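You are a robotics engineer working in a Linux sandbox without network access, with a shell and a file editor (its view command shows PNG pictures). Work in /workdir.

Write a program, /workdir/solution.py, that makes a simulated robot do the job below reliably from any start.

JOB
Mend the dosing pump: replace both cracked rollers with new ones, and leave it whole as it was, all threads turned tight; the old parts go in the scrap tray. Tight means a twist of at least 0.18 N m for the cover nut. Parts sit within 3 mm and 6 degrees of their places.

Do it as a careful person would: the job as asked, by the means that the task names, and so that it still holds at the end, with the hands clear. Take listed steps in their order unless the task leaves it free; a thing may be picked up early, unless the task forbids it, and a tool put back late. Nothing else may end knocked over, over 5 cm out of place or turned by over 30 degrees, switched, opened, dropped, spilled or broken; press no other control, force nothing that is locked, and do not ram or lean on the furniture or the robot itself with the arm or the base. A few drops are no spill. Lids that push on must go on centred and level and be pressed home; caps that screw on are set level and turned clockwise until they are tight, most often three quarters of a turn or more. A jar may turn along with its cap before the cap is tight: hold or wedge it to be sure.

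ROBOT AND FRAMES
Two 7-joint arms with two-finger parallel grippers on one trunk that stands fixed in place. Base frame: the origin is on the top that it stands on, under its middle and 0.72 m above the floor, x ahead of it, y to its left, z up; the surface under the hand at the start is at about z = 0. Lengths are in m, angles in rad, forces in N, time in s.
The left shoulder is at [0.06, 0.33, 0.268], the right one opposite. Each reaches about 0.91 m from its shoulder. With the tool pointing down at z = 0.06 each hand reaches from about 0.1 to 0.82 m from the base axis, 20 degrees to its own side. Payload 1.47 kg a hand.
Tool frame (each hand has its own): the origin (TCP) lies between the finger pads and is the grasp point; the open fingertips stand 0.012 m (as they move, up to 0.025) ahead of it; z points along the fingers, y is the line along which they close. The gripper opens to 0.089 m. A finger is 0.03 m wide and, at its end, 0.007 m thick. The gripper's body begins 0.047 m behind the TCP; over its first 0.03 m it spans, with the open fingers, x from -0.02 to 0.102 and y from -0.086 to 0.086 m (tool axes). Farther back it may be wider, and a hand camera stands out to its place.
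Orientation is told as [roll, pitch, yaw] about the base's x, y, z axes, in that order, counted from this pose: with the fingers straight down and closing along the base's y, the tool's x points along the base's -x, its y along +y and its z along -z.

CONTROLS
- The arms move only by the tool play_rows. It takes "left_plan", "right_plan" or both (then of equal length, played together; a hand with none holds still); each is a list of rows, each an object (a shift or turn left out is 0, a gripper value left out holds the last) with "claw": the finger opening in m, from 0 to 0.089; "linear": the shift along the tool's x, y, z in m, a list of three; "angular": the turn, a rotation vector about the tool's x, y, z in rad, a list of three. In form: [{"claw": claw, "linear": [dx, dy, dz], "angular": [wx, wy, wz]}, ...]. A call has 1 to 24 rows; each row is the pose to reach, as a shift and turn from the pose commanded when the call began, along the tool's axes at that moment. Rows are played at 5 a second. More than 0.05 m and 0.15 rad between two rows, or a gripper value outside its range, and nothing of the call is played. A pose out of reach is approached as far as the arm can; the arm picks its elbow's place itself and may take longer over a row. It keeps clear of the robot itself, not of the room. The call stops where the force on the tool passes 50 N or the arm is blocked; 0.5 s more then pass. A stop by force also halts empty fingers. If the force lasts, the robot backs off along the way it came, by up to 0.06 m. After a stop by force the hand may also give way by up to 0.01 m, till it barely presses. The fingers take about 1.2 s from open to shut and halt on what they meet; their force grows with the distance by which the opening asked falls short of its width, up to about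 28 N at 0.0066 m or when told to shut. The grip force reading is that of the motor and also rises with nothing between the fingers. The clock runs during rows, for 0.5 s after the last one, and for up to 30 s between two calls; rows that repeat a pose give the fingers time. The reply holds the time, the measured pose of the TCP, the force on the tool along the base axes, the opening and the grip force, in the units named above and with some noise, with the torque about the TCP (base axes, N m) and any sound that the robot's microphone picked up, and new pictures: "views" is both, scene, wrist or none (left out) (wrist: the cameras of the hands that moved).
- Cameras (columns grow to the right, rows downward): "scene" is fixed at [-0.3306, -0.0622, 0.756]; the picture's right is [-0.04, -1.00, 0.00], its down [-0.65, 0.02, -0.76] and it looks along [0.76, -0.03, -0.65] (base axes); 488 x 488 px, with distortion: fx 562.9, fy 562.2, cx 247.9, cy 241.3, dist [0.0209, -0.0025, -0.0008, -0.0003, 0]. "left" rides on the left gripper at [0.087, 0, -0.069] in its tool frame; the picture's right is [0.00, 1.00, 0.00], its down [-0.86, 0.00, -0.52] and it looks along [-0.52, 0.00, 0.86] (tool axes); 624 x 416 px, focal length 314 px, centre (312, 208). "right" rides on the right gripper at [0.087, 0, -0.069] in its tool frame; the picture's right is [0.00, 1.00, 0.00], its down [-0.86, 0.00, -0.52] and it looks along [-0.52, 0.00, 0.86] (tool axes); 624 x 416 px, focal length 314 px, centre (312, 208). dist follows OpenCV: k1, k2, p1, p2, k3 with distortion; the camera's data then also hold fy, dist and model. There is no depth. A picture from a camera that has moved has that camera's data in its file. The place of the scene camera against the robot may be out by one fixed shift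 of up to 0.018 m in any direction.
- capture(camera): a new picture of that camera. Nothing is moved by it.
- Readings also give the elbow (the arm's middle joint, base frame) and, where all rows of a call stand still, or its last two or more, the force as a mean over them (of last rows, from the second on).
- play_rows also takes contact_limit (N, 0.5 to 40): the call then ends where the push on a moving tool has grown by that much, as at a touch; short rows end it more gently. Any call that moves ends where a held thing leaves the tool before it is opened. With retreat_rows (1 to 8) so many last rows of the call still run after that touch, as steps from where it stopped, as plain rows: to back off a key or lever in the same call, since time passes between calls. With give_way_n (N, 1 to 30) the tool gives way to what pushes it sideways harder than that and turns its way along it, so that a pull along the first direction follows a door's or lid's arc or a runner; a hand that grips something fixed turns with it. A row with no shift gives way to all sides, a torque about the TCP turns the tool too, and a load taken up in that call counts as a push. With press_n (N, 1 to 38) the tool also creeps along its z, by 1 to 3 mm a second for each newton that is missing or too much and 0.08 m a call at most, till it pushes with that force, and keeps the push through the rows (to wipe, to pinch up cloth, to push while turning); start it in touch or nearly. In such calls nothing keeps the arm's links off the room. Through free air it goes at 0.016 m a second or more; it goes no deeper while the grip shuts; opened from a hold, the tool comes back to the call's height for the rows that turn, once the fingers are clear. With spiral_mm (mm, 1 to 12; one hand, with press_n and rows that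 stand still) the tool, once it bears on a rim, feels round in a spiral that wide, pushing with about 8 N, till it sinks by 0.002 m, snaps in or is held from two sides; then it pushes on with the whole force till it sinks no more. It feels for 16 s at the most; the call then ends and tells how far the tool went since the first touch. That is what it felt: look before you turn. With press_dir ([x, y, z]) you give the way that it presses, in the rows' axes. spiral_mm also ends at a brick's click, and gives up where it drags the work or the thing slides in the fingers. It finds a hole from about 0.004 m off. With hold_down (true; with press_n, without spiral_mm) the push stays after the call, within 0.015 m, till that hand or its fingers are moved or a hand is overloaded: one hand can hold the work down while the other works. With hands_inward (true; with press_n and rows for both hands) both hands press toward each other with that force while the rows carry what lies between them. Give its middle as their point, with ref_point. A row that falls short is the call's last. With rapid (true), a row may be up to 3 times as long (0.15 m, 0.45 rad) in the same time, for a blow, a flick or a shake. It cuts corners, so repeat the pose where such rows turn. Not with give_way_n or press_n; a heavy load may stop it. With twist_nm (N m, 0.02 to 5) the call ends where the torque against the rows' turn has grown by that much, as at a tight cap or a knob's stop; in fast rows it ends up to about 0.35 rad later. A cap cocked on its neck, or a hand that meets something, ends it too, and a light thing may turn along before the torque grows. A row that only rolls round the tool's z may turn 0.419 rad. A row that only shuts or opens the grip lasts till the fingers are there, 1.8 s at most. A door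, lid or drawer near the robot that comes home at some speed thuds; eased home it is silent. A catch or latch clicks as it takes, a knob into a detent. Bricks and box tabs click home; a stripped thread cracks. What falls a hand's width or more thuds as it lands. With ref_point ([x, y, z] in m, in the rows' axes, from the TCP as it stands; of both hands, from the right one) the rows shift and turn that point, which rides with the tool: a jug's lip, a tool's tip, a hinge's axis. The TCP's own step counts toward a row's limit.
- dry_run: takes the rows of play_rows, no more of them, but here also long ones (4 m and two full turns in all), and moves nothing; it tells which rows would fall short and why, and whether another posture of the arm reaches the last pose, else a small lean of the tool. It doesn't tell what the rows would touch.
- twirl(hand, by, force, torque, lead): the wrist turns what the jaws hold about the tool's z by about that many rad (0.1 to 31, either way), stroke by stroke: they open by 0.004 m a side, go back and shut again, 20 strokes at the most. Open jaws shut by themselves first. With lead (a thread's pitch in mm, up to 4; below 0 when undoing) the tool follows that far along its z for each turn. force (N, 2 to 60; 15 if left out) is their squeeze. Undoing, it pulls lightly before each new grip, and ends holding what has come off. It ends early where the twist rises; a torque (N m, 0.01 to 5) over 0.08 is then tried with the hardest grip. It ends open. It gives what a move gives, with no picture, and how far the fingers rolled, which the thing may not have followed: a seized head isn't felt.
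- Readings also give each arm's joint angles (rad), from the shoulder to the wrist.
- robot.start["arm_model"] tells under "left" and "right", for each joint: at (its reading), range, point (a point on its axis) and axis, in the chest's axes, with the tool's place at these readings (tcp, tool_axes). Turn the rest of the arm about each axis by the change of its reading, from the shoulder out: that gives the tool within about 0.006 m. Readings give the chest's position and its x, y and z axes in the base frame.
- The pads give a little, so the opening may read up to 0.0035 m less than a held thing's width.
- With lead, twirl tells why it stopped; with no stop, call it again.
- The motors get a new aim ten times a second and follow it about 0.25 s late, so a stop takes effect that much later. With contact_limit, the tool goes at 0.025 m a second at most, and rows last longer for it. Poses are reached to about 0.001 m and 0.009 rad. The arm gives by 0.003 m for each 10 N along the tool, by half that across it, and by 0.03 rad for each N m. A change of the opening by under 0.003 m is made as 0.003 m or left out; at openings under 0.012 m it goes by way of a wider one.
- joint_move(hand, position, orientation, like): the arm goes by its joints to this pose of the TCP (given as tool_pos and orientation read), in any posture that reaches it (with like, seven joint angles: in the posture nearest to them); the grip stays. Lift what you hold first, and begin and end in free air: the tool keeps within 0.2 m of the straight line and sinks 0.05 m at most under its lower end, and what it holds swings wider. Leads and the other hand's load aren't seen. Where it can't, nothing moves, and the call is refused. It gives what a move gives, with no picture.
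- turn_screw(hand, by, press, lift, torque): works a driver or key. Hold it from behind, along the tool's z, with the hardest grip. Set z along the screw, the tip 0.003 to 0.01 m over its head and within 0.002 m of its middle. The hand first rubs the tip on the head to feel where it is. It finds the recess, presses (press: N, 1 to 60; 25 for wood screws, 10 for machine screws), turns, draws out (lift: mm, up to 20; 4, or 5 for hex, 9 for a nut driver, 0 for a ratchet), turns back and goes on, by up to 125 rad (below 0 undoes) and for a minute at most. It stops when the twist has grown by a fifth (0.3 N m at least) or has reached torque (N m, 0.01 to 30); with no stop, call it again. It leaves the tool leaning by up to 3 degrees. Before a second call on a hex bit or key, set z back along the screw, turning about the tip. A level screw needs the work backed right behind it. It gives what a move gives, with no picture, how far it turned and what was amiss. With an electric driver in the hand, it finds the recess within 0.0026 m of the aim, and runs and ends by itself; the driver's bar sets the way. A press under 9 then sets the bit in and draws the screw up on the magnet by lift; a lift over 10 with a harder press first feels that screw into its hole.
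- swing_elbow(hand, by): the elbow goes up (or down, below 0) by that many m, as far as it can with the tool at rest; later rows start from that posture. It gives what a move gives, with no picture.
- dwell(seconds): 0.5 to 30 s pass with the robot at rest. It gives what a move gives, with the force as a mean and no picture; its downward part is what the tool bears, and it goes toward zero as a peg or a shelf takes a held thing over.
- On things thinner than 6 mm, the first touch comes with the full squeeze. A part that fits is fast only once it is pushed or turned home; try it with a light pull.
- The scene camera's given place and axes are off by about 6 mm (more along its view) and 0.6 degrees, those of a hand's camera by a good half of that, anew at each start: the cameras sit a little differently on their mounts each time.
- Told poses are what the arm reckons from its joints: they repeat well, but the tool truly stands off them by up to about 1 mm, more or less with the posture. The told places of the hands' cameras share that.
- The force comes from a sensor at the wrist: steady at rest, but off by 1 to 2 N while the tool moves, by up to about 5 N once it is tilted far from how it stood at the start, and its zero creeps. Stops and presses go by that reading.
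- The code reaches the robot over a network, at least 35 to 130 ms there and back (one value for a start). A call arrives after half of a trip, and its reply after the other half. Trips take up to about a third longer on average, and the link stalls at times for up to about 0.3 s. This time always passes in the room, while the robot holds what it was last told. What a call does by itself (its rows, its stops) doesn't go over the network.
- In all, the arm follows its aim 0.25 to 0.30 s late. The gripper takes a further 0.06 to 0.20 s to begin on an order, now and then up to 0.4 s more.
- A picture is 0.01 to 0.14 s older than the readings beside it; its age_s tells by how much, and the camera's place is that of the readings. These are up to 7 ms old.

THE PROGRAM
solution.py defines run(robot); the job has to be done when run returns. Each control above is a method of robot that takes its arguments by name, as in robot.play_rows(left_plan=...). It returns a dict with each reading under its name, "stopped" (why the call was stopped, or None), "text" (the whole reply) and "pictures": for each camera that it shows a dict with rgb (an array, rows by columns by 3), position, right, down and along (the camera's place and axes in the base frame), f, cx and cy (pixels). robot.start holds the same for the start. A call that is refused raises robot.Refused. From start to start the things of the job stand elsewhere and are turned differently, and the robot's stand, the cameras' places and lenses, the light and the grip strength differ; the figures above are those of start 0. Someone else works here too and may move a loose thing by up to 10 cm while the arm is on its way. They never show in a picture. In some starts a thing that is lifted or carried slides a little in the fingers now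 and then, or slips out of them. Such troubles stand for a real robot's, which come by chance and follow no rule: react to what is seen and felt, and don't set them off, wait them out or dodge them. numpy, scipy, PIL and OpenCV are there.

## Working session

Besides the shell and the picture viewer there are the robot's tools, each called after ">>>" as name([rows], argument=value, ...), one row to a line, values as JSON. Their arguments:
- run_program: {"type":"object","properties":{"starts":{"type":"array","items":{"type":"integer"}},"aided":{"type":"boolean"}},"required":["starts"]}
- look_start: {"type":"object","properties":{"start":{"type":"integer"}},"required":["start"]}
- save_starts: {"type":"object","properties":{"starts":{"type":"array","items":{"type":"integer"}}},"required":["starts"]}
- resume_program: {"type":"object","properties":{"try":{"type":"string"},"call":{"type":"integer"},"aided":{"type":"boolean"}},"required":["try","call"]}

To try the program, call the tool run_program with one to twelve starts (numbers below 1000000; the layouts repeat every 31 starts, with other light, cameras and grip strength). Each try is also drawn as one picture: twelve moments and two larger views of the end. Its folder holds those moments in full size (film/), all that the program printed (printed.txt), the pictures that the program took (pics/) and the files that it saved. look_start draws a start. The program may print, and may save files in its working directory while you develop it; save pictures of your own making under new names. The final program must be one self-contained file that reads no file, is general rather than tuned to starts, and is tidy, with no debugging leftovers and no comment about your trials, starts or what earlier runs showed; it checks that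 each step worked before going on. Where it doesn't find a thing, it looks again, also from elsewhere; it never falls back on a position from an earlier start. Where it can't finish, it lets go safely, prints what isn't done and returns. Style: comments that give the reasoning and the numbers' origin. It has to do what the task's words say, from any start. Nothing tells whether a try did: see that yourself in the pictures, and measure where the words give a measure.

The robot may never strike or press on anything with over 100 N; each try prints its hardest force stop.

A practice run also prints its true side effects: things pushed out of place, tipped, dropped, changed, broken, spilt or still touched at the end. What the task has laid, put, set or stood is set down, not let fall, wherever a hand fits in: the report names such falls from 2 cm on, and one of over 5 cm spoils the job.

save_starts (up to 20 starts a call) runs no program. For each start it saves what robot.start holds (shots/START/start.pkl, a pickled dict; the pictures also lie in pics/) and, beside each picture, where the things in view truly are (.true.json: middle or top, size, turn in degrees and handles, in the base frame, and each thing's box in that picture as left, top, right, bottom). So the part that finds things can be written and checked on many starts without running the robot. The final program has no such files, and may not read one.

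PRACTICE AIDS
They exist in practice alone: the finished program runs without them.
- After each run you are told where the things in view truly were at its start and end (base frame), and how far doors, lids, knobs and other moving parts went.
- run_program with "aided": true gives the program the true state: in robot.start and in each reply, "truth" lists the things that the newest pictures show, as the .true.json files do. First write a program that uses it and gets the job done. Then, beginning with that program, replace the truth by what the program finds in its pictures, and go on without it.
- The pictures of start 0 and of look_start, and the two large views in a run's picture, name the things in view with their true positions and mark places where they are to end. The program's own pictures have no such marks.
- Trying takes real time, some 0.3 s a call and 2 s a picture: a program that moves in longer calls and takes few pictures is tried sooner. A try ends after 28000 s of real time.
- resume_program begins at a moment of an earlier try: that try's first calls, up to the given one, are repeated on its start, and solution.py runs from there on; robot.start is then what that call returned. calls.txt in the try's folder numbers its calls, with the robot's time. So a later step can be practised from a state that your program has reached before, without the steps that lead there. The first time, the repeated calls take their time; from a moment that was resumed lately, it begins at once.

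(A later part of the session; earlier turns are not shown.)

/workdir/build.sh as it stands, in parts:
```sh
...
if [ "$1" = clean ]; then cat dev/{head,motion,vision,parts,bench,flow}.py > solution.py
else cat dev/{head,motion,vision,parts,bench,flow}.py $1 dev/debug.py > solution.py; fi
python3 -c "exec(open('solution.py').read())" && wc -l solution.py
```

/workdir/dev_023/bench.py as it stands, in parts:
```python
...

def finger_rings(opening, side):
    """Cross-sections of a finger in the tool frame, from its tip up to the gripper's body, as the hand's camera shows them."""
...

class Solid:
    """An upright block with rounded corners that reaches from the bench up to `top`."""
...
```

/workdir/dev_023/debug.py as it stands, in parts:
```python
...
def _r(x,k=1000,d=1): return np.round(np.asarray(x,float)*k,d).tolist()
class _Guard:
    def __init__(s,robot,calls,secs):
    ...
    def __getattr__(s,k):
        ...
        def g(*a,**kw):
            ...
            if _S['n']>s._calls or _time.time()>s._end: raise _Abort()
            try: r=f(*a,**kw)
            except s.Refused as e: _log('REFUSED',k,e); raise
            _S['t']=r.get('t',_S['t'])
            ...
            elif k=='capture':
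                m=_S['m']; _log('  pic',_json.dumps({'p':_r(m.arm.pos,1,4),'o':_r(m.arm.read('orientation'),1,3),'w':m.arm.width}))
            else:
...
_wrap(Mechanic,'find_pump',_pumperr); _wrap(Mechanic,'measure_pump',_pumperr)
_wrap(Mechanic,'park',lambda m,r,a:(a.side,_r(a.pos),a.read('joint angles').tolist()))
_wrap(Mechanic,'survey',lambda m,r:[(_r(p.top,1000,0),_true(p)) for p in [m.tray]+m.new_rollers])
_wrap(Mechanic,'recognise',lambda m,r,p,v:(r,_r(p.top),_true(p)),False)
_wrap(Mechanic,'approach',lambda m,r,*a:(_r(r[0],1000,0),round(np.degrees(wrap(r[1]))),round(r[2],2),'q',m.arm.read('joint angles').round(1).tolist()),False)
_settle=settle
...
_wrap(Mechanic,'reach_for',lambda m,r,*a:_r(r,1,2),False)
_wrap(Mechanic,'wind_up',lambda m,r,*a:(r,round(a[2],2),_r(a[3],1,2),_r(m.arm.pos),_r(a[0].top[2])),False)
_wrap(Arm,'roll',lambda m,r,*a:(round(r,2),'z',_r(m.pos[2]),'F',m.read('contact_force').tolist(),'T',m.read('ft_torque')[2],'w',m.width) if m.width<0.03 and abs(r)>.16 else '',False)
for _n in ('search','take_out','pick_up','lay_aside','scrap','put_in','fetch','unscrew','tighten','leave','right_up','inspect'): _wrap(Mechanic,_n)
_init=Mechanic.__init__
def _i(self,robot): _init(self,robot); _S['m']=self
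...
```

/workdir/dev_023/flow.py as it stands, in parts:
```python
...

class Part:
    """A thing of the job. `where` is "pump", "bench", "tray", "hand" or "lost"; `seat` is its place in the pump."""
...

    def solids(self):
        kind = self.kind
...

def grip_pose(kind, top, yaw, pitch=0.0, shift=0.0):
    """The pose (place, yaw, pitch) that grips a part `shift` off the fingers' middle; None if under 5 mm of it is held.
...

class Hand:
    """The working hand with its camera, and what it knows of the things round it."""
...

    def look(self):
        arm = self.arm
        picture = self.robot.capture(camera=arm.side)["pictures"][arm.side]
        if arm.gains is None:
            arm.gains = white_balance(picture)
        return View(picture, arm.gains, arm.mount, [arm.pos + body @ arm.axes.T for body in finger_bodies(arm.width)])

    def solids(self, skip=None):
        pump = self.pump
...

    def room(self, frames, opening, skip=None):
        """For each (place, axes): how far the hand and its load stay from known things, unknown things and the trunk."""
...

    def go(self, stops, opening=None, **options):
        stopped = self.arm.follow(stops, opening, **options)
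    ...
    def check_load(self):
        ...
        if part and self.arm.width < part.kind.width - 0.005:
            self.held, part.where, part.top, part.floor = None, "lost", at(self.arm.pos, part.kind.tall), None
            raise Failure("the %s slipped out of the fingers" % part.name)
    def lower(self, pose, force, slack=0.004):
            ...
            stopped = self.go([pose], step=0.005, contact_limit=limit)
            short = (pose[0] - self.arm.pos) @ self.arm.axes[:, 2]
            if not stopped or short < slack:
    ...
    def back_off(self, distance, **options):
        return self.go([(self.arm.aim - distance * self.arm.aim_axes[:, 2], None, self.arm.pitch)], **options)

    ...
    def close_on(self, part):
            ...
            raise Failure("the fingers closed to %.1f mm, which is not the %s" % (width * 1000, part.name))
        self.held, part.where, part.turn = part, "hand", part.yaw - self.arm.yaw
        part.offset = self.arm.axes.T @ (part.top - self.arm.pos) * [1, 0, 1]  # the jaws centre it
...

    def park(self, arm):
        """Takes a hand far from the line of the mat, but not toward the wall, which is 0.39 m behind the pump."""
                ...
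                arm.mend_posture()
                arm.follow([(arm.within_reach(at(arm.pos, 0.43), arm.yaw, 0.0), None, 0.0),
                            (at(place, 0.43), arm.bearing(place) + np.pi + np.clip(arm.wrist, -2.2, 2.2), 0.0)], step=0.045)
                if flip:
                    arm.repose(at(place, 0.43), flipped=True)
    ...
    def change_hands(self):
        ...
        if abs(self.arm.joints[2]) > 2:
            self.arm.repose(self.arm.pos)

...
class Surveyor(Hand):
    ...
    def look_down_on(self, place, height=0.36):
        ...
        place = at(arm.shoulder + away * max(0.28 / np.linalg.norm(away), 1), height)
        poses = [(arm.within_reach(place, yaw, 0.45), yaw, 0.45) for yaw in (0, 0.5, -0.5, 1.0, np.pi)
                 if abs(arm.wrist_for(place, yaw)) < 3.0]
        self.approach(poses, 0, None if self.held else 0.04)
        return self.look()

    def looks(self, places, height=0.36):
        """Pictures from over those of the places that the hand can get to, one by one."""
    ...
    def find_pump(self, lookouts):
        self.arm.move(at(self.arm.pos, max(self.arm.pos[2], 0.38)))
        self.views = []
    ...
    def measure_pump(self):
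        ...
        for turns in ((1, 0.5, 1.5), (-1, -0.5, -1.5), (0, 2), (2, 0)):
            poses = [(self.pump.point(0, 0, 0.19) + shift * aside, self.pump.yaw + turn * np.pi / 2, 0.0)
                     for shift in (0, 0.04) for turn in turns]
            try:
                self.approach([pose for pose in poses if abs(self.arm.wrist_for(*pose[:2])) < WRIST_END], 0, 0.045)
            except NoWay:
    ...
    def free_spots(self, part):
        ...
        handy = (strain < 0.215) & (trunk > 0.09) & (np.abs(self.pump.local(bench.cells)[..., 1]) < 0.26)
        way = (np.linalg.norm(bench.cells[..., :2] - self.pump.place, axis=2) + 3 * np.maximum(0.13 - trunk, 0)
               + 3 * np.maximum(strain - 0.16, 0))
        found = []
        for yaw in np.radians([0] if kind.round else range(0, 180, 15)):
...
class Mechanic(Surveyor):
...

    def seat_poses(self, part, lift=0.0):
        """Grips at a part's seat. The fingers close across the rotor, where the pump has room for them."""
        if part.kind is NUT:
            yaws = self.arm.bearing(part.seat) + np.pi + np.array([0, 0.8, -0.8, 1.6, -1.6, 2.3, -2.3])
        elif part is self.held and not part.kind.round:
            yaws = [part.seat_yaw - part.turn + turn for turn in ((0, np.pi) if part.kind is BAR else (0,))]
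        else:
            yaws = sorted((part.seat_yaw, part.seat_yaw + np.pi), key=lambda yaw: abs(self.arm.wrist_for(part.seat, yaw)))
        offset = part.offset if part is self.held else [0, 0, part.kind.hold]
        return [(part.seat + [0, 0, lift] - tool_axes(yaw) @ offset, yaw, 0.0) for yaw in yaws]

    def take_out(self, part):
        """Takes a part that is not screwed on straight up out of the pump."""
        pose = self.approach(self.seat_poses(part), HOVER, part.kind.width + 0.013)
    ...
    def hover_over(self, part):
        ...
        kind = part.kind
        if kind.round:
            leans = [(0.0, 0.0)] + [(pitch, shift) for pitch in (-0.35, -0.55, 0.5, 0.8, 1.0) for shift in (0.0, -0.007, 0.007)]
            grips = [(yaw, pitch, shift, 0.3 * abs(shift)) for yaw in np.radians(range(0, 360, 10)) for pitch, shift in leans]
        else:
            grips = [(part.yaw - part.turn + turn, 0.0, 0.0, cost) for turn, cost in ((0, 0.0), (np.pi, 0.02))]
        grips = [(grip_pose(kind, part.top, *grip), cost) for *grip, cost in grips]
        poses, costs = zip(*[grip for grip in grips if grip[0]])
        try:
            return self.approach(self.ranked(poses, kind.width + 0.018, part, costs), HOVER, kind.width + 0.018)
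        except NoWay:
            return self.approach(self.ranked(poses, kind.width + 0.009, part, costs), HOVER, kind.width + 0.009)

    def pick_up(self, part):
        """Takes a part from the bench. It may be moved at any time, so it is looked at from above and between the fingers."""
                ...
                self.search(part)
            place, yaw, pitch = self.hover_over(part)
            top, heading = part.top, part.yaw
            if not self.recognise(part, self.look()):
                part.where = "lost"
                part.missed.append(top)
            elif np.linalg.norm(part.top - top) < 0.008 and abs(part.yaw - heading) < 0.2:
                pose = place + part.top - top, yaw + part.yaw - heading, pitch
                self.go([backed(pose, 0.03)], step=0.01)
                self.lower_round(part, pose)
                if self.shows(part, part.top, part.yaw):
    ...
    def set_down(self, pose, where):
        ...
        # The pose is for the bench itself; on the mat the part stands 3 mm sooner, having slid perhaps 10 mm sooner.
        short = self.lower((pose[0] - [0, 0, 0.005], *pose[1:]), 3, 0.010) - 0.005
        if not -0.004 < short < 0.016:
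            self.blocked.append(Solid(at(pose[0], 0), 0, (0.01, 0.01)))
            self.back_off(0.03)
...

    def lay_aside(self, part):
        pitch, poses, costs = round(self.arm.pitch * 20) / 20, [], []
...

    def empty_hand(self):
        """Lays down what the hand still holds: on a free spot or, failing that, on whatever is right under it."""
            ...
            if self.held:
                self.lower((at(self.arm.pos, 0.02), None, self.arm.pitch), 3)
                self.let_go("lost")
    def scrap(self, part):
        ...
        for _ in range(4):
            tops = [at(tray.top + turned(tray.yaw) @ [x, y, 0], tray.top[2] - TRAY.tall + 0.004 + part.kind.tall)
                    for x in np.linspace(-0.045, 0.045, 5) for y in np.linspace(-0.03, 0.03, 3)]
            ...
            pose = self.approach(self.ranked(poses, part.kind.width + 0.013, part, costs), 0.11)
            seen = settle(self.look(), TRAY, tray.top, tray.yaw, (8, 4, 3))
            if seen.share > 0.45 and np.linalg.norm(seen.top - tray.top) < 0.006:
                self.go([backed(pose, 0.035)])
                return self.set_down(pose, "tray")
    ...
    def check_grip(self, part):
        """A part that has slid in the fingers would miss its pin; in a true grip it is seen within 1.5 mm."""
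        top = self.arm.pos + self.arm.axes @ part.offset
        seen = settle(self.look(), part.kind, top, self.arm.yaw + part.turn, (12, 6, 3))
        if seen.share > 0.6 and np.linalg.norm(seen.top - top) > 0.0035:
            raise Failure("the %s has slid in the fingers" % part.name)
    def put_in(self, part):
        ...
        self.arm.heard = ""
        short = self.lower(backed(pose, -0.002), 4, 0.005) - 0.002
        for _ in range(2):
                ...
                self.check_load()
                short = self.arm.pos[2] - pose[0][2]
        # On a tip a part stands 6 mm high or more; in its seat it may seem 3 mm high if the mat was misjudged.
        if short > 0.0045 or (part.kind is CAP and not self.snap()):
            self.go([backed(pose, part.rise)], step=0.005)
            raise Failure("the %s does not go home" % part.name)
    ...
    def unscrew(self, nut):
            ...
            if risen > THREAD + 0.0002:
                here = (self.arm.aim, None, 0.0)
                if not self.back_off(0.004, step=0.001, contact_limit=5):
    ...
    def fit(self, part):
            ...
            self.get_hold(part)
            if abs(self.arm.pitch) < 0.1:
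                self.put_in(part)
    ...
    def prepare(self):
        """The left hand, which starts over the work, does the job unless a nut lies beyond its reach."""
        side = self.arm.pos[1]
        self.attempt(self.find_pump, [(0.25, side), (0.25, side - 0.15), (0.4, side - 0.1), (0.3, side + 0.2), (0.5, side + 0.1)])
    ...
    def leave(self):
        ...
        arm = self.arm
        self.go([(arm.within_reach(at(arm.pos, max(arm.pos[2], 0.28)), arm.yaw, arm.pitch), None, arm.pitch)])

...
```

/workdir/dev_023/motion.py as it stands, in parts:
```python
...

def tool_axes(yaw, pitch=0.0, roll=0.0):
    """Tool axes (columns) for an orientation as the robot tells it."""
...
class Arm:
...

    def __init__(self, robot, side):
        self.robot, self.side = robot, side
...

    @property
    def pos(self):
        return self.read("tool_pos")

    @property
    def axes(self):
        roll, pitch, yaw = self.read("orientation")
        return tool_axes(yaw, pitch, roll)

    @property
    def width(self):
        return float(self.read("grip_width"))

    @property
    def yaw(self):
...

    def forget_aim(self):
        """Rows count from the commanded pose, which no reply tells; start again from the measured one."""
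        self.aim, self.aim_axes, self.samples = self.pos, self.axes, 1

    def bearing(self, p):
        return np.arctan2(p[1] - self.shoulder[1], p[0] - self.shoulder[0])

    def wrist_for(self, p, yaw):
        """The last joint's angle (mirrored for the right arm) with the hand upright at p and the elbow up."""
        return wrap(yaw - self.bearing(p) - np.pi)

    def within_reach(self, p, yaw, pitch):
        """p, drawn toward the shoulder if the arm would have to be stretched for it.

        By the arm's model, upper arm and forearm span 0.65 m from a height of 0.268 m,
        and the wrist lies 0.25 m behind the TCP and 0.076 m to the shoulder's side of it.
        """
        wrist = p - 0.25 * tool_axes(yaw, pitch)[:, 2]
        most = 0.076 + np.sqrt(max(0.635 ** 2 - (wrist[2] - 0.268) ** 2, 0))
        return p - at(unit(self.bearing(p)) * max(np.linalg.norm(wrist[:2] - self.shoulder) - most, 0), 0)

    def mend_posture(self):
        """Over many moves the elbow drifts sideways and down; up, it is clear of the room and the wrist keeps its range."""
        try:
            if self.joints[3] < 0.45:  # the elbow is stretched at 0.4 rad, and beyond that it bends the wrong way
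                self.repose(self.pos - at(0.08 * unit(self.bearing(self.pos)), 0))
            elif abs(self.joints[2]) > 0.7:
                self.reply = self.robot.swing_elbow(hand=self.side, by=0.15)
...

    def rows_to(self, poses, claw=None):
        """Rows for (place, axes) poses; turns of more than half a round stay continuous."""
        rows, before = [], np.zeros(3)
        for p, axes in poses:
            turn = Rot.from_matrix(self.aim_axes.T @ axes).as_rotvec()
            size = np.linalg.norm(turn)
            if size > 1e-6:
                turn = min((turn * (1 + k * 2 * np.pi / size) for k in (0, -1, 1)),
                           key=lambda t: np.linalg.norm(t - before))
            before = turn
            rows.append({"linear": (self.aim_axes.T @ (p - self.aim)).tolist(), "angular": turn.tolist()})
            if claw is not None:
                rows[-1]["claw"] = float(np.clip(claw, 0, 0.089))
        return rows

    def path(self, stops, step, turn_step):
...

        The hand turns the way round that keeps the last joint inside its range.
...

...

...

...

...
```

```bash
cd /workdir; python3 - <<'E'
import re
def sub(path, old, new, count=1):
    s=open(path).read()
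    assert s.count(old)>=1, (path, old[:60])
    if count==1: assert s.count(old)==1, (path, old[:60], s.count(old))
    open(path,'w').write(s.replace(old,new))
def between(path, a, b, new):
    s=open(path).read(); i=s.index(a); j=s.index(b,i) if b else len(s)
    open(path,'w').write(s[:i]+new+s[j:])

open('dev/head.py','w').write('''"""Mends the dosing pump: strips it, scraps the two cracked rollers, fits new ones and builds it up again.

One hand does the work and the other keeps out of its way. Places come from the working hand's camera,
whose mount is measured on the pump itself; sizes are those of the pump's parts and of the gripper.
Lengths are in m and in the base frame unless said otherwise.
"""
import re
from typing import NamedTuple

import cv2
import numpy as np
from scipy.optimize import least_squares
from scipy.spatial.transform import Rotation as Rot
''')
m='dev/motion.py'
between(m,'def tool_axes(','    def __init__(self, robot, side):','''UPRIGHT = np.diag([-1.0, 1.0, -1.0])  # the tool's axes at zero roll, pitch and yaw


class Pose(NamedTuple):
    """A place of the TCP with an orientation as the robot tells it."""

    place: np.ndarray
    yaw: float
    pitch: float = 0.0
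    roll: float = 0.0

    @property
    def axes(self):
        """The tool's axes, as columns."""
        return Rot.from_euler("xyz", [self.roll, self.pitch, self.yaw]).as_matrix() @ UPRIGHT

    def moved_to(self, place):
        return self._replace(place=place)

    def at_height(self, z):
        return self.moved_to(at(self.place, z))

    def backed(self, distance):
        return self.moved_to(self.place - distance * self.axes[:, 2])


class Arm:
    """One arm, moved by absolute poses."""

''')
between(m,'''    @property
    def pos(self):''','''    @property
    def joints(self):''','''    @property
    def pose(self):
        return Pose(self.read("tool_pos"), *self.read("orientation")[::-1])

    @property
    def aimed(self):
        """The commanded pose, from which rows count."""
        return Pose(self.aim, *Rot.from_matrix(self.aim_axes @ UPRIGHT).as_euler("xyz")[::-1])

    @property
    def width(self):
        return float(self.read("grip_width"))

''')
between(m,'    def forget_aim(self):','    def mend_posture(self):','''    def forget_aim(self):
        """No reply tells the commanded pose; after a stop it is the measured one."""
        self.aim, self.aim_axes, self.samples = self.pose.place, self.pose.axes, 1

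    def bearing(self, p):
        return np.arctan2(p[1] - self.shoulder[1], p[0] - self.shoulder[0])

    def wrist_for(self, pose):
        """The last joint's angle (mirrored for the right arm) in this pose, with the elbow up."""
        return wrap(pose.yaw - self.bearing(pose.place) - np.pi)

    def with_wrist(self, place, wrist):
        """The upright pose at a place that has the last joint at this angle."""
        return Pose(place, wrap(self.bearing(place) + np.pi + wrist))

    def within_reach(self, pose):
        """The pose, drawn toward the shoulder if the arm would have to be stretched for it.

        By the arm's model, upper arm and forearm span 0.65 m from a height of 0.268 m,
        and the wrist lies 0.25 m behind the TCP and 0.076 m to the shoulder's side of it.
        """
        wrist = pose.backed(0.25).place
        most = 0.076 + np.sqrt(max(0.635 ** 2 - (wrist[2] - 0.268) ** 2, 0))
        excess = max(np.linalg.norm(wrist[:2] - self.shoulder) - most, 0)
        return pose.moved_to(pose.place - at(unit(self.bearing(pose.place)) * excess, 0))

''')
sub(m,'self.repose(self.pos - at(0.08 * unit(self.bearing(self.pos)), 0))','self.repose(self.aim - at(0.08 * unit(self.bearing(self.aim)), 0))')
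between(m,'    def rows_to(self','    def short_rows(self','''    def rows_to(self, poses, claw=None):
        """Rows for these poses; turns of more than half a round stay continuous."""
        rows, before = [], np.zeros(3)
        for pose in poses:
            turn = Rot.from_matrix(self.aim_axes.T @ pose.axes).as_rotvec()
            size = np.linalg.norm(turn)
            if size > 1e-6:
                turn = min((turn * (1 + k * 2 * np.pi / size) for k in (0, -1, 1)),
                           key=lambda t: np.linalg.norm(t - before))
            before = turn
            rows.append({"linear": (self.aim_axes.T @ (pose.place - self.aim)).tolist(), "angular": turn.tolist()})
            if claw is not None:
                rows[-1]["claw"] = float(np.clip(claw, 0, 0.089))
        return rows

    def path(self, stops, step, turn_step):
        """Poses along straight lines through the stops. The hand turns the way round that the last joint allows."""
        here, angles = self.aim, np.array(self.aimed[1:])
        wrist = self.wrist + wrap(self.wrist_for(self.aimed) - self.wrist)
        poses = []
        for stop in stops:
            change = self.wrist_for(stop) - wrist
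            if abs(wrap(change)) < 0.3:  # near the joint's end a small turn must not become a whole round
                change = wrap(change)
            yaw = angles[0] + change + wrap(self.bearing(stop.place) - self.bearing(here))
            shift, turn = stop.place - here, np.array([yaw, stop.pitch, stop.roll]) - angles
            count = int(max(1, np.ceil(np.linalg.norm(shift) / step), np.ceil(np.linalg.norm(turn) / turn_step)))
            poses += [Pose(here + shift * k / count, *(angles + turn * k / count)) for k in range(1, count + 1)]
            here, angles, wrist = stop.place, angles + turn, wrist + change
        return poses

''')
between(m,'    def trial(self','    def send(self','''    def trial(self, stops):
        """Whether the arm could follow these stops from where it is, and whether it would get to the last."""
        for step in (0.05, 0.1, 0.2, 0.5):  # as finely as the 24 rows of a call allow
            poses = self.path(stops, step, 5 * step)
            if len(poses) <= 24:
                break
        short = self.short_rows(self.rows_to(poses))
        return not short, len(poses) not in short

''')
between(m,'            self.aim, self.aim_axes = poses[-1]','    def follow(self','''            self.aim, self.aim_axes = poses[-1].place, poses[-1].axes
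            self.samples = min(self.samples + 1, 5)
            self.aim = self.aim + (self.pose.place - self.aim) / self.samples
            miss = Rot.from_matrix(self.pose.axes @ self.aim_axes.T).as_rotvec()
            self.aim_axes = Rot.from_rotvec(miss / self.samples).as_matrix() @ self.aim_axes
        if short:
            raise NoWay("the %s arm cannot get to %s" % (self.side, np.round(poses[-1].place, 3)))
        return self.reply["stopped"]

''')
between(m,'    def move(self','    def grip(self','')
sub(m,'''        count = max(1, int(np.ceil(abs(angle) / step)))
        return [{"angular": [0, 0, a], "linear": [0, 0, lead * a / (2 * np.pi)]} for a in np.linspace(0, angle, count + 1)[1:].tolist()]
''','''        angles = np.linspace(0, angle, max(1, int(np.ceil(abs(angle) / step))) + 1)[1:].tolist()
        return [{"angular": [0, 0, a], "linear": [0, 0, lead * a / (2 * np.pi)]} for a in angles]
''')

b='dev/bench.py'
between(b,'def finger_rings(','class Solid:','''def skin(sections, count=6, rounding=0.0):
    """Rings of points, 7 mm apart, round a body whose cross-sections are (z, x from, x to, y from, y to)."""
    sections = np.array(sorted(sections), float)
    levels = np.union1d(np.arange(sections[0, 0], sections[-1, 0], 0.007), sections[:, 0])
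    x0, x1, y0, y1 = (np.interp(levels, sections[:, 0], sections[:, k])[:, None] for k in range(1, 5))
    ring = np.array([(a, b) for a in np.linspace(-1, 1, count) for b in np.linspace(-1, 1, count) if 1 in (abs(a), abs(b))])
    a, b = (ring * (1 - rounding + rounding / np.linalg.norm(ring, axis=1, keepdims=True)) + 1).T / 2
    return np.dstack([x0 + a * (x1 - x0), y0 + b * (y1 - y0), levels[:, None] + 0 * a])


# The hand in the tool frame, as the other hand's camera shows it. A finger's y counts from its pad. Knuckles and
# camera are drawn out backward, to take in the room that they sweep on the last 45 mm of the way to a grip.
FINGER = skin([(TIP, -0.015, 0.015, 0, 0.008), (0.008, -0.015, 0.015, 0, 0.012), (-0.008, -0.016, 0.016, 0, 0.018),
               (-0.025, -0.017, 0.017, 0, 0.026), (-0.041, -0.013, 0.013, 0, 0.052), (-0.09, -0.012, 0.012, 0, 0.052)])
PALM = np.vstack([piece.reshape(-1, 3) for piece in (
    skin([(-0.047, -0.024, 0.024, -0.052, 0.052), (-0.06, -0.027, 0.027, -0.057, 0.057),
          (-0.16, -0.04, 0.04, -0.05, 0.05), (-0.22, -0.05, 0.05, -0.05, 0.05)], 9, 0.6),
    skin([(-0.064, 0.088, 0.101, -0.016, 0.016), (-0.08, 0.068, 0.111, -0.016, 0.016),
          (-0.13, 0.036, 0.112, -0.016, 0.016)], 5),
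    skin([(-0.081, -0.059, -0.03, -0.019, 0.019), (-0.16, -0.059, -0.03, -0.019, 0.019)], 4))])


def fingers(opening):
    return [(FINGER + [0, opening / 2, 0]) * [1, side, 1] for side in (-1, 1)]


def finger_bodies(opening):
    """What the hand's camera sees of the fingers, as convex pieces in the tool frame."""
    return [rings[k:k + 2].reshape(-1, 3) for rings in fingers(opening) for k in range(5, len(FINGER) - 1)]


def hand_points(opening):
    return np.vstack([finger.reshape(-1, 3) for finger in fingers(opening)] + [PALM])


''')
E
python3 - <<'E'
exec(''.join(open(f'/workdir/dev/{n}.py').read() for n in ['head','motion','vision','parts','bench']))
print(FINGER.shape,PALM.shape,FINGER[:,0,2])
E
```

```text
(22, 20, 3) (1244, 3) [-0.09  -0.083 -0.076 -0.069 -0.062 -0.055 -0.048 -0.041 -0.041 -0.034
 -0.027 -0.025 -0.02  -0.013 -0.008 -0.006  0.001  0.008  0.008  0.015
  0.022  0.025]
```

```bash
cd /workdir; cat > ed.py <<'E'
def sub(path, old, new, count=1):
    s=open(path).read()
    assert s.count(old)>=1, (path, old[:60])
    if count==1: assert s.count(old)==1, (path, old[:60], s.count(old))
    open(path,'w').write(s.replace(old,new))
def between(path, a, b, new):
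    s=open(path).read(); i=s.index(a); j=s.index(b,i) if b else len(s)
    open(path,'w').write(s[:i]+new+s[j:])
E
python3 - <<'E'
from ed import *
b='dev/bench.py'
sub(b,"np.union1d(np.arange(sections[0, 0], sections[-1, 0], 0.007), sections[:, 0])","np.union1d(np.arange(sections[0, 0], sections[-1, 0], 0.007).round(4), sections[:, 0])")
sub(b,"for k in range(5, len(FINGER) - 1)]","for k in range(len(rings) - 1)\n            if rings[k, 0, 2] > -0.05]")
f='dev/flow.py'
between(f,'class Part:','    def solids(self):','''def heading(axes):
    return np.arctan2(axes[1, 0], axes[0, 0])


class Part:
    """A thing of the job. `where` is "pump", "bench", "tray", "hand" or "lost"; `seat` is its place in the pump."""

    def __init__(self, name, kind, top, yaw, where, seat=None, rise=0.0):
        self.name, self.kind, self.top, self.yaw, self.where = name, kind, np.array(top, float), yaw, where
        self.seat, self.seat_yaw = seat, yaw
        self.rise = rise  # how far it must rise from its seat to be 8 mm clear of its pin, shaft or stud
        # Of the last grip: its top's place and its axes in the tool frame, the hand's lean (pitch, roll)
        # that has it most nearly upright, and its heading less the hand's at that lean.
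        self.offset, self.held_axes, self.lean, self.turn = np.zeros(3), UPRIGHT, (0.0, 0.0), 0.0
        self.floor = None  # the height that it stands on, known while it is where the hand put it
        self.spot = None  # the room kept for it on the bench
        self.missed = []  # places where a closer look did not show it

    def note_grip(self, pose, axes):
        self.offset = pose.axes.T @ (self.top - pose.place)
        self.held_axes = pose.axes.T @ axes
        self.offset[1] = self.held_axes[1, 2] * self.kind.height / 2  # the jaws centre it
        self.lean = best_lean(self.held_axes[:, 2])[0]
        self.turn = heading(Pose(None, 0.0, *self.lean).axes @ self.held_axes)

    def held_points(self):
        return self.offset + self.kind.skin @ self.held_axes.T

''')
between(f,'def grip_pose(','class Hand:','''# The leans (pitch, roll) at which neither camera nor palm touches the bench before the fingers do.
LEANS = [(pitch / 20, roll / 20) for pitch in range(-13, 21) for roll in range(-10, 11)]
UP_AT_LEAN = np.array([Pose(None, 0.0, *lean).axes[2] for lean in LEANS])


def best_lean(up):
    """The lean that has this direction of the tool frame most nearly upward, and the angle that is left."""
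    best = np.argmax(UP_AT_LEAN @ up)
    return LEANS[best], np.arccos(min(UP_AT_LEAN[best] @ up, 1))


def grip_pose(kind, top, yaw, pitch=0.0, shift=0.0):
    """The pose that grips a standing part `shift` off the fingers' middle; None if under 5 mm of it is held.

    The fingertips go to their usual depth, or less deep if a leaning finger's corner would touch the bench.
    """
    depth = min(TIP - kind.hold, kind.tall - 0.015 * abs(np.sin(pitch)) - 0.0015)
    if depth - shift * np.tan(pitch) < 0.005:
        return None
    return Pose(top + at(shift * unit(yaw), -depth), yaw, pitch).backed(TIP)


''')
between(f,'    def look(self):','    def solids(self, skip','''    def look(self):
        arm, pose = self.arm, self.arm.pose
        picture = self.robot.capture(camera=arm.side)["pictures"][arm.side]
        if arm.gains is None:
            arm.gains = white_balance(picture)
        return View(picture, arm.gains, arm.mount, [pose.place + body @ pose.axes.T for body in finger_bodies(arm.width)])

''')
between(f,'    def room(self','    def go(self','''    def outside(self, opening):
        """Points on the hand and on its load, in the tool frame."""
        return np.vstack([hand_points(opening)] + ([self.held.held_points()] if self.held else []))

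    def room(self, poses, outside, skip=None):
        """For each pose: how far these points of the tool stay from known things, unknown things and the trunk."""
        points = np.array([pose.place + outside @ pose.axes.T for pose in poses])
        low = points[:, points[..., 2].min(0) < 0.17]  # what is known ends at 0.13 m
        return [np.min([thing.distance(cloud).min(1, initial=1) for thing in things] + [np.ones(len(poses))], axis=0)
                for things, cloud in ((self.solids(skip), low), ([self.map] if self.map else [], points), (self.trunk, points))]

    def ranked(self, choices, opening, skip):
        """Of (pose, cost) pairs the poses that touch nothing, best first: roomy, upright, easy on the wrist, well within reach."""
        arm = self.arm
        choices = [(pose, cost) for pose, cost in choices if pose]
        if not choices:
            return []
        poses, costs = zip(*choices)
        known, unknown, trunk = self.room(poses, self.outside(opening), skip)
        wrists = np.abs([arm.wrist_for(pose) for pose in poses])
        stretch = np.array([np.linalg.norm(arm.within_reach(pose).place - pose.place) for pose in poses])
        # The robot keeps the flange 0.2 m from the arm's own shoulder axis and 0.12 m from the other's.
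        flanges = np.array([pose.backed(0.12).place[:2] for pose in poses])
        own, foreign = (np.linalg.norm(flanges - shoulder, axis=1) for shoulder in (arm.shoulder, self.other.shoulder))
        score = (np.minimum(known, 0.015) + 0.5 * np.minimum(unknown, 0.035) + 0.3 * np.minimum(trunk, 0.025)
                 + 0.4 * np.minimum(own, 0.23) + 0.4 * np.minimum(foreign, 0.14) - stretch
                 - 0.02 * np.array([np.hypot(pose.pitch, pose.roll) for pose in poses])
                 - 0.0005 * wrists - 0.03 * np.maximum(wrists - 2.4, 0))
        # Over its foot an arm is 15 mm thinner all round; the dry run has the last word there.
        possible = (known > 0.0015) & (unknown > -0.02) & (trunk > -0.012) & (stretch < 0.012) & (own > 0.16) & (foreign > 0.1)
        return [poses[k] for k in np.argsort(np.array(costs) - score) if possible[k]]

    def routes(self, goal, opening):
        """Ways to a pose as lists of stops, up, across and down, with 2 cm of room; the shortest come first."""
        arm, here = self.arm, self.arm.aimed
        outside = self.outside(max(opening, arm.width))[::3]
        wrists = (np.clip(arm.wrist, -WRIST_END, WRIST_END), arm.wrist_for(goal))
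        # A way round leads farther from the trunk, where the hand also has room to turn.
        middle, hub = (here.place + goal.place) / 2, np.array([0.27, 0.0, 0.0])
        detours = [[], [arm.with_wrist(middle + [0.07, 0, 0], np.mean(wrists))], [here.moved_to(hub), goal.moved_to(hub)]]
        detours += [[arm.with_wrist(place, wrist) for wrist in wrists] for place in (hub, middle + [0.14, 0, 0])]
        found = []
        for order, detour in enumerate(detours):
            for rise in np.arange(0, 0.25, 0.02):
                height = max(here.place[2], goal.place[2]) + rise
                sinks = height > goal.place[2] + 1e-4
                # The arm lags and would cut a corner, so each is given twice.
                stops = [arm.within_reach(stop.at_height(height)) for stop in [here, here] + detour + [goal, goal] * int(sinks)]
                across = [pose for pose in arm.path(stops + [goal], 0.015, 0.15) if pose.place[2] > height - 1e-4]
                known, unknown, _ = self.room(across, outside)
                if min(known.min(), unknown.min()) > 0.02:
                    found.append((rise + 0.05 * order, stops + [goal]))
                    break
        return [stops for _, stops in sorted(found, key=lambda way: way[0])]

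    def approach(self, poses, back, opening=None):
        """Goes to `back` short of the first of these poses that the arm can get to, and returns that pose."""
        self.arm.mend_posture()
        trials = 0
        for pose in poses[:40]:
            for stops in self.routes(pose.backed(back), opening or 0):
                trials += 1
                all_the_way, gets_there = self.arm.trial(stops + [pose])
                if all_the_way:
                    try:
                        if self.go(stops, opening):
                            raise Failure("the %s arm was stopped on its way" % self.arm.side)
                        return pose
                    except NoWay:  # the dry run passed by a hair; the next pose gets its ways from here
                        break
                if not gets_there:
                    break
            if trials > 60:
                break
        raise NoWay("the %s arm has no way there" % self.arm.side)

''')
sub(f,'at(self.arm.pos, part.kind.tall), None','at(self.arm.aim, part.kind.tall), None')
sub(f,'short = (pose[0] - self.arm.pos) @ self.arm.axes[:, 2]','short = (pose.place - self.arm.pose.place) @ pose.axes[:, 2]')
sub(f,'self.go([(self.arm.aim - distance * self.arm.aim_axes[:, 2], None, self.arm.pitch)], **options)','self.go([self.arm.aimed.backed(distance)], **options)')
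between(f,'        self.held, part.where, part.turn = part','    def park(self','''        self.held, part.where = part, "hand"
        part.note_grip(self.arm.pose, turned(part.yaw))

    def let_go(self, where):
        part, pose = self.held, self.arm.pose
        self.held, part.where, part.missed = None, where, []
        part.top, part.yaw = pose.place + pose.axes @ part.offset, pose.yaw + part.turn
        part.floor = MAT * (part.top[2] - part.kind.tall > MAT / 2) if where == "bench" else None
        self.arm.grip(part.kind.width + 0.013)
        self.back_off(HOVER, step=0.015)

''')
sub(f,'''                arm.follow([(arm.within_reach(at(arm.pos, 0.43), arm.yaw, 0.0), None, 0.0),
                            (at(place, 0.43), arm.bearing(place) + np.pi + np.clip(arm.wrist, -2.2, 2.2), 0.0)], step=0.045)
''','''                arm.follow([arm.within_reach(Pose(at(arm.aim, 0.43), arm.aimed.yaw)),
                            arm.with_wrist(at(place, 0.43), np.clip(arm.wrist, -2.2, 2.2))], step=0.045)
''')
sub(f,'self.arm.repose(self.arm.pos)','self.arm.repose(self.arm.aim)')
sub(f,'''        poses = [(arm.within_reach(place, yaw, 0.45), yaw, 0.45) for yaw in (0, 0.5, -0.5, 1.0, np.pi)
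                 if abs(arm.wrist_for(place, yaw)) < 3.0]
        self.approach(poses, 0, None if self.held else 0.04)
''','''        poses = [arm.within_reach(Pose(place, yaw, 0.45)) for yaw in (0, 0.5, -0.5, 1.0, np.pi)]
        self.approach([pose for pose in poses if abs(arm.wrist_for(pose)) < 3.0], 0, None if self.held else 0.04)
''')
sub(f,'self.arm.move(at(self.arm.pos, max(self.arm.pos[2], 0.38)))','self.go([Pose(at(self.arm.aim, max(self.arm.aim[2], 0.38)), self.arm.aimed.yaw)])')
sub(f,'poses = [(self.pump.point(0, 0, 0.19) + shift * aside, self.pump.yaw + turn * np.pi / 2, 0.0)','poses = [Pose(self.pump.point(0, 0, 0.19) + shift * aside, self.pump.yaw + turn * np.pi / 2)')
sub(f,'abs(self.arm.wrist_for(*pose[:2])) < WRIST_END','abs(self.arm.wrist_for(pose)) < WRIST_END')
sub(f,'''        way = (np.linalg.norm(bench.cells[..., :2] - self.pump.place, axis=2) + 3 * np.maximum(0.13 - trunk, 0)
               + 3 * np.maximum(strain - 0.16, 0))
''','''        cramped = np.maximum(0.13 - trunk, 0) + np.maximum(0.15 - bench.cells[..., 0], 0) + np.maximum(strain - 0.16, 0)
        way = np.linalg.norm(bench.cells[..., :2] - self.pump.place, axis=2) + 3 * cramped
''')
between(f,'    def seat_poses(self','    def take_out(self','''    def seat_poses(self, part, lift=0.0):
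        """Grips at a part's seat. The fingers close across the rotor, where the pump has room for them."""
        if part.kind is NUT:
            poses = [self.arm.with_wrist(part.seat, wrist) for wrist in (0, 0.8, -0.8, 1.6, -1.6, 2.3, -2.3)]
        elif part is self.held and not part.kind.round:
            poses = [Pose(part.seat, part.seat_yaw - part.turn + turn) for turn in ((0, np.pi) if part.kind is BAR else (0,))]
        else:
            poses = sorted((Pose(part.seat, part.seat_yaw + turn) for turn in (0, np.pi)),
                           key=lambda pose: abs(self.arm.wrist_for(pose)))
        offset = part.offset if part is self.held else [0, 0, part.kind.hold]
        return [pose.moved_to(part.seat + [0, 0, lift] - pose.axes @ offset) for pose in poses]

''')
between(f,'        if kind.round:\n            leans','    def pick_up(self','''        if kind.round:
            leans = [(0.0, 0.0)] + [(pitch, shift) for pitch in (-0.35, -0.55, 0.5, 0.9) for shift in (0.0, -0.007, 0.007)]
            choices = [(grip_pose(kind, part.top, yaw, pitch, shift), 0.3 * abs(shift))
                       for yaw in np.radians(range(0, 360, 10)) for pitch, shift in leans]
        else:
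            choices = [(grip_pose(kind, part.top, part.yaw - part.turn + turn), cost) for turn, cost in ((0, 0.0), (np.pi, 0.02))]
        try:
            return self.approach(self.ranked(choices, kind.width + 0.018, part), HOVER, kind.width + 0.018)
        except NoWay:
            return self.approach(self.ranked(choices, kind.width + 0.008, part), HOVER, kind.width + 0.008)

''')
sub(f,'''            place, yaw, pitch = self.hover_over(part)
            top, heading = part.top, part.yaw
''','''            pose = self.hover_over(part)
            top, yaw = part.top, part.yaw
''')
sub(f,'''abs(part.yaw - heading) < 0.2:
                pose = place + part.top - top, yaw + part.yaw - heading, pitch
                self.go([backed(pose, 0.03)], step=0.01)
''','''abs(part.yaw - yaw) < 0.2:
                pose = pose._replace(place=pose.place + part.top - top, yaw=pose.yaw + part.yaw - yaw)
                self.go([pose.backed(0.03)], step=0.01)
''')
sub(f,'short = self.lower((pose[0] - [0, 0, 0.005], *pose[1:]), 3, 0.010) - 0.005','self.lower(pose.moved_to(pose.place - [0, 0, 0.005]), 3, 0.010)\n        short = self.arm.pose.place[2] - pose.place[2]')
sub(f,'Solid(at(pose[0], 0), 0, (0.01, 0.01))','Solid(at(pose.place, 0), 0, (0.01, 0.01))')
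between(f,'    def lay_aside(self','    def empty_hand(self','''    def standing_pose(self, place, yaw):
        """The pose that has the held part as upright as it can be, with it or a finger touching down at that place."""
        part = self.held
        pose = Pose(place, yaw, *part.lean)
        middle = pose.axes @ (part.offset - part.held_axes[:, 2] * part.kind.tall / 2)
        return pose.moved_to(place - at(middle, (self.outside(self.arm.width) @ pose.axes[2]).min()))

    def set_down_at(self, places, opening, back):
        """Goes to `back` short of the best of these (place, yaw, cost) for the held part, and returns that pose."""
        poses = [(self.standing_pose(place, yaw), cost) for place, yaw, cost in places]
        choices = [(pose, cost + 0.001 * abs(self.arm.wrist_for(pose) - self.arm.wrist)) for pose, cost in poses]
        return self.approach(self.ranked(choices, opening, self.held), back)

    def lay_aside(self, part):
        places = [(spot, yaw, 0.002 * order) for order, (spot, along) in enumerate(self.free_spots(part))
                  for yaw in (np.radians(range(0, 360, 20)) if part.kind.round else along - part.turn + np.array([0, np.pi]))]
        if not places:
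            raise Failure("there is no room on the bench for the " + part.name)
        self.set_down(self.set_down_at(places, self.arm.width + 0.016, 0.025), "bench")

''')
sub(f,'self.lower((at(self.arm.pos, 0.02), None, self.arm.pitch), 3)','self.lower(self.arm.aimed.at_height(0.02), 3)')
between(f,'            tops = [at(tray.top','            seen = settle(self.look(), TRAY','''            places = [(tray.top + turned(tray.yaw) @ [x, y, 0.004 - TRAY.tall], yaw, 0.01 * np.hypot(x, y))
                      for x in np.linspace(-0.045, 0.045, 5) for y in np.linspace(-0.03, 0.03, 3)
                      for yaw in np.radians(range(0, 360, 30))]
            pose = self.set_down_at(places, self.arm.width + 0.013, 0.11)
''')
sub(f,'self.go([backed(pose, 0.035)])','self.go([pose.backed(0.035)])')
sub(f,'''        top = self.arm.pos + self.arm.axes @ part.offset
        seen = settle(self.look(), part.kind, top, self.arm.yaw + part.turn, (12, 6, 3))
''','''        pose = self.arm.pose
        top = pose.place + pose.axes @ part.offset
        seen = settle(self.look(), part.kind, top, pose.yaw + part.turn, (12, 6, 3))
''')
sub(f,'self.lower(backed(pose, -0.002), 4, 0.005)','self.lower(pose.backed(-0.002), 4, 0.005)')
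sub(f,'short = self.arm.pos[2] - pose[0][2]','short = self.arm.pose.place[2] - pose.place[2]')
sub(f,'self.go([backed(pose, part.rise)], step=0.005)','self.go([pose.backed(part.rise)], step=0.005)')
sub(f,'here = (self.arm.aim, None, 0.0)','here = self.arm.aimed')
sub(f,'if abs(self.arm.pitch) < 0.1:','if np.hypot(*part.lean) < 0.1:')
sub(f,'side = self.arm.pos[1]','side = self.arm.aim[1]')
sub(f,'self.go([(arm.within_reach(at(arm.pos, max(arm.pos[2], 0.28)), arm.yaw, arm.pitch), None, arm.pitch)])','self.go([arm.within_reach(arm.aimed.at_height(max(arm.aim[2], 0.28)))])')
p='dev/parts.py'
sub(p,'''        self.outlines = [(self.shape, colour)]
''','''        # Its outside, which must not hit anything on the way.
        x, y = (base or self.half)[:2]
        self.skin = skin([(-self.tall, -x, x, -y, y), (-height if base else 0, -x, x, -y, y)], 9, self.round).reshape(-1, 3)
        self.outlines = [(self.shape, colour)]
''')
# skin() goes with the other shapes
s=open(b).read(); i=s.index('def skin('); j=s.index('# The hand in the tool frame'); fn=s[i:j]; open(b,'w').write(s[:i]+s[j:])
sub('dev/vision.py','def disc(radius):',fn+'def disc(radius):')
d='dev/debug.py'
s=open(d).read().replace('m.arm.pos,','m.arm.pose.place,').replace('_r(a.pos)','_r(a.pose.place)').replace('_r(m.arm.pos)','_r(m.arm.pose.place)').replace('m.pos[2]','m.pose.place[2]')
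s=s.replace("round(r[2],2),'q'","round(r[2],2),round(r[3],2),'room',_r(np.ravel(m.room([r],hand_points(m.arm.width),_S.get('skip'))),1000,0),'q'")
s=s.replace("_init=Mechanic.__init__","_rk=Mechanic.ranked\ndef _rk2(self,c,o,skip):\n    _S['skip']=skip; t=_time.process_time(); r=_rk(self,c,o,skip); _log('  ranked',len(r),'of',len(c),'%.1f s'%(_time.process_time()-t)); return r\nMechanic.ranked=_rk2\n_init=Mechanic.__init__")
open(d,'w').write(s)
s=open('t_lib.py').read().replace("ax=tool_axes(l['o'][2],l['o'][1],l['o'][0])","ax=Pose(None,*l['o'][::-1]).axes"); open('t_lib.py','w').write(s)
E
grep -n "\.pos\b\|\.pitch\b\|tool_axes\|arm\.yaw\|arm\.axes\|backed(pose\|\.move(" dev/{motion,vision,parts,bench,flow,debug}.py; ./build.sh dev/lim.py; which pyflakes; python3 -m pyflakes solution.py | head
```

```text
dev/motion.py:42:        return Rot.from_euler("xyz", [self.roll, self.pitch, self.yaw]).as_matrix() @ UPRIGHT
dev/motion.py:164:            shift, turn = stop.place - here, np.array([yaw, stop.pitch, stop.roll]) - angles
dev/flow.py:121:                 - 0.02 * np.array([np.hypot(pose.pitch, pose.roll) for pose in poses])
1610 solution.pywhich: no pyflakes in (/usr/local/sbin:/usr/local/bin:/usr/sbin:/usr/bin:/sbin:/bin)
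python3.13: No module named pyflakes
```

```bash
cd /workdir; python3 - <<'E'
from ed import *
f='dev/flow.py'
sub(f,'''    def looks(self, places''','''    def look_closely(self, place, yaw):
        """A close picture of a place, with the hand at about that heading."""
        # The place comes to lie a little over the picture's middle, clear of the fingers.
        camera, sight = np.array([0.087, 0, -0.069]), np.array([-0.42, 0, 0.907])
        poses = [(Pose(place, yaw + turn), distance, 0.01 * abs(turn) + 0.05 * distance)
                 for turn in np.radians(range(-45, 46, 15)) for distance in (0.18, 0.23, 0.28)]
        choices = [(pose.moved_to(place - pose.axes @ (camera + (distance - 0.02) * sight)), cost) for pose, distance, cost in poses]
        self.approach(self.ranked(choices, 0.04, None), 0.02, 0.04)
        return self.look()

    def looks(self, places''')
d='dev/debug.py'
sub(d,'''            try: r=f(*a,**kw)
''','''            dropped=k=='play_rows' and _maybe_drop(kw)
            try:
                r=f(*a,**kw)
                if dropped:
                    _S['n']+=1; key=[x for x in kw if 'plan' in x][0]; r=f(**{key:[{'claw':0.0}]}); r['stopped']='test drop'
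''')
sub(d,'class _Guard:','''import os as _os, random as _random
_START=int(_os.getcwd().split('start')[-1].split('_')[0]); _RND=_random.Random(_START)
DROP=globals().get('DROP',lambda part,n,rnd:False)   # whether the n-th carry of this part is dropped
def _maybe_drop(kw):
    m=_S['m']; part=getattr(m,'held',None)
    if not part or 'press_n' in kw: return False
    key=[x for x in kw if 'plan' in x][0]; rows=kw[key]; c=_S.get('carry')
    if c is None or c['grip'] is not part.held_axes: c=_S['carry']={'grip':part.held_axes,'z':m.arm.aim[2],'left':None}
    for j,row in enumerate(rows):
        z=(m.arm.aim+m.arm.aim_axes@np.array(row.get('linear',[0,0,0.])))[2]
        if c['left'] is None and z>c['z']+0.03:
            part.carries=getattr(part,'carries',0)+1
            c['left']=_RND.randint(0,14) if DROP(part,part.carries,_RND) else 1e9
        if c['left'] is not None:
            c['left']-=1
            if c['left']<0:
                c['left']=1e9; rows=[dict(r) for r in (rows+rows[-1:]*4)[:min(j+5,24)]]
                for r in rows[j:]: r['claw']=min(m.arm.width+0.012,0.089)
                kw[key]=rows; _log('  TESTDROP',part.name,'z',_r(z)); return True
    return False
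class _Guard:''')
E
cat > dev/data.py <<'E'
GUARD_N,GUARD_S=900,1200
import pickle
def DROP(part,n,rnd):
    if _START%3==0: return part.kind in (COVER,NEW_ROLLER)
    return part.kind is not COVER
class _Skip(Exception): pass
_DATA=[]
def _search(self,part,_o=Mechanic.search):
    if part.where!='lost': return _o(self,part)
    self.robot.dwell(seconds=1.0)
    others=[p for p in self.parts if p is not part and _NAME[p.name]==_NAME[part.name]]
    def find():
        T=[t for t in _S['truth'] if t['name']==_NAME[part.name] and all(np.linalg.norm(np.array(t['centre'][:2])-p.top[:2])>0.008 for p in others)]
        return T[0] if T else None
    views=[]; t=None; hand=self.arm.aim.copy()
    for v in self.looks([part.top,self.pump.point(-0.15,0,0),self.pump.point(0.05,0,0)],0.26):
        views.append(v); t=find()
        if t: break
    if t:
        c=np.array(t['centre'])+([0,0,0.03] if part.kind is COVER else [0,0,0]); y0=self.arm.bearing(c)+np.pi
        for k in (-1,0,1):
            try: views.append(self.look_closely(c,y0+k*2.0))
            except NoWay: pass
        t=find() or t
    print('DROP',part.name,t and (t['centre'],'uv',_r(self.pump.local(t['centre']),1000,0),'tilt',t['tilt'],'from hand',_r(np.linalg.norm(hand[:2]-t['centre'][:2]),1000,0)),len(views))
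    _DATA.append(dict(name=part.name,truth=t,hand=hand,views=[v.__dict__ for v in views],pump=(self.pump.place,self.pump.yaw),parts=[(p.name,p.top,p.yaw,p.where,p.seat,p is part) for p in self.parts],
        map={k:v.astype(np.float32) for k,v in self.map.__dict__.items() if k!='cells'},side=self.arm.side))
    pickle.dump(_DATA,open('data.pkl','wb'))
    if t: part.top=at(t['centre'],t['foot_top_z'][1]); part.where='bench'
    if t and t['centre'][2]>0.05 and part.kind in (COVER,BAR): raise _Abort()
    raise _Skip()
Mechanic.search=_search
def run(robot):
    m=Mechanic(robot); steps=m.prepare()
    def mv(part): m.get_hold(part); part.spot=None; m.blocked.append(Solid(part.top,0,(0.05,0.05))); m.lay_aside(part)
    for step,part in [(mv,p) for p in m.new_rollers]+steps[:7]:
        try: m.attempt(step,part)
        except _Skip: pass
E
./build.sh dev/data.py
```

```text
Traceback (most recent call last):
  File "<string>", line 1, in <module>
    exec(open('solution.py').read())
    ~~~~^^^^^^^^^^^^^^^^^^^^^^^^^^^^
  File "<string>", line 1568, in <module>
ValueError: invalid literal for int() with base 10: '/workdir'
```

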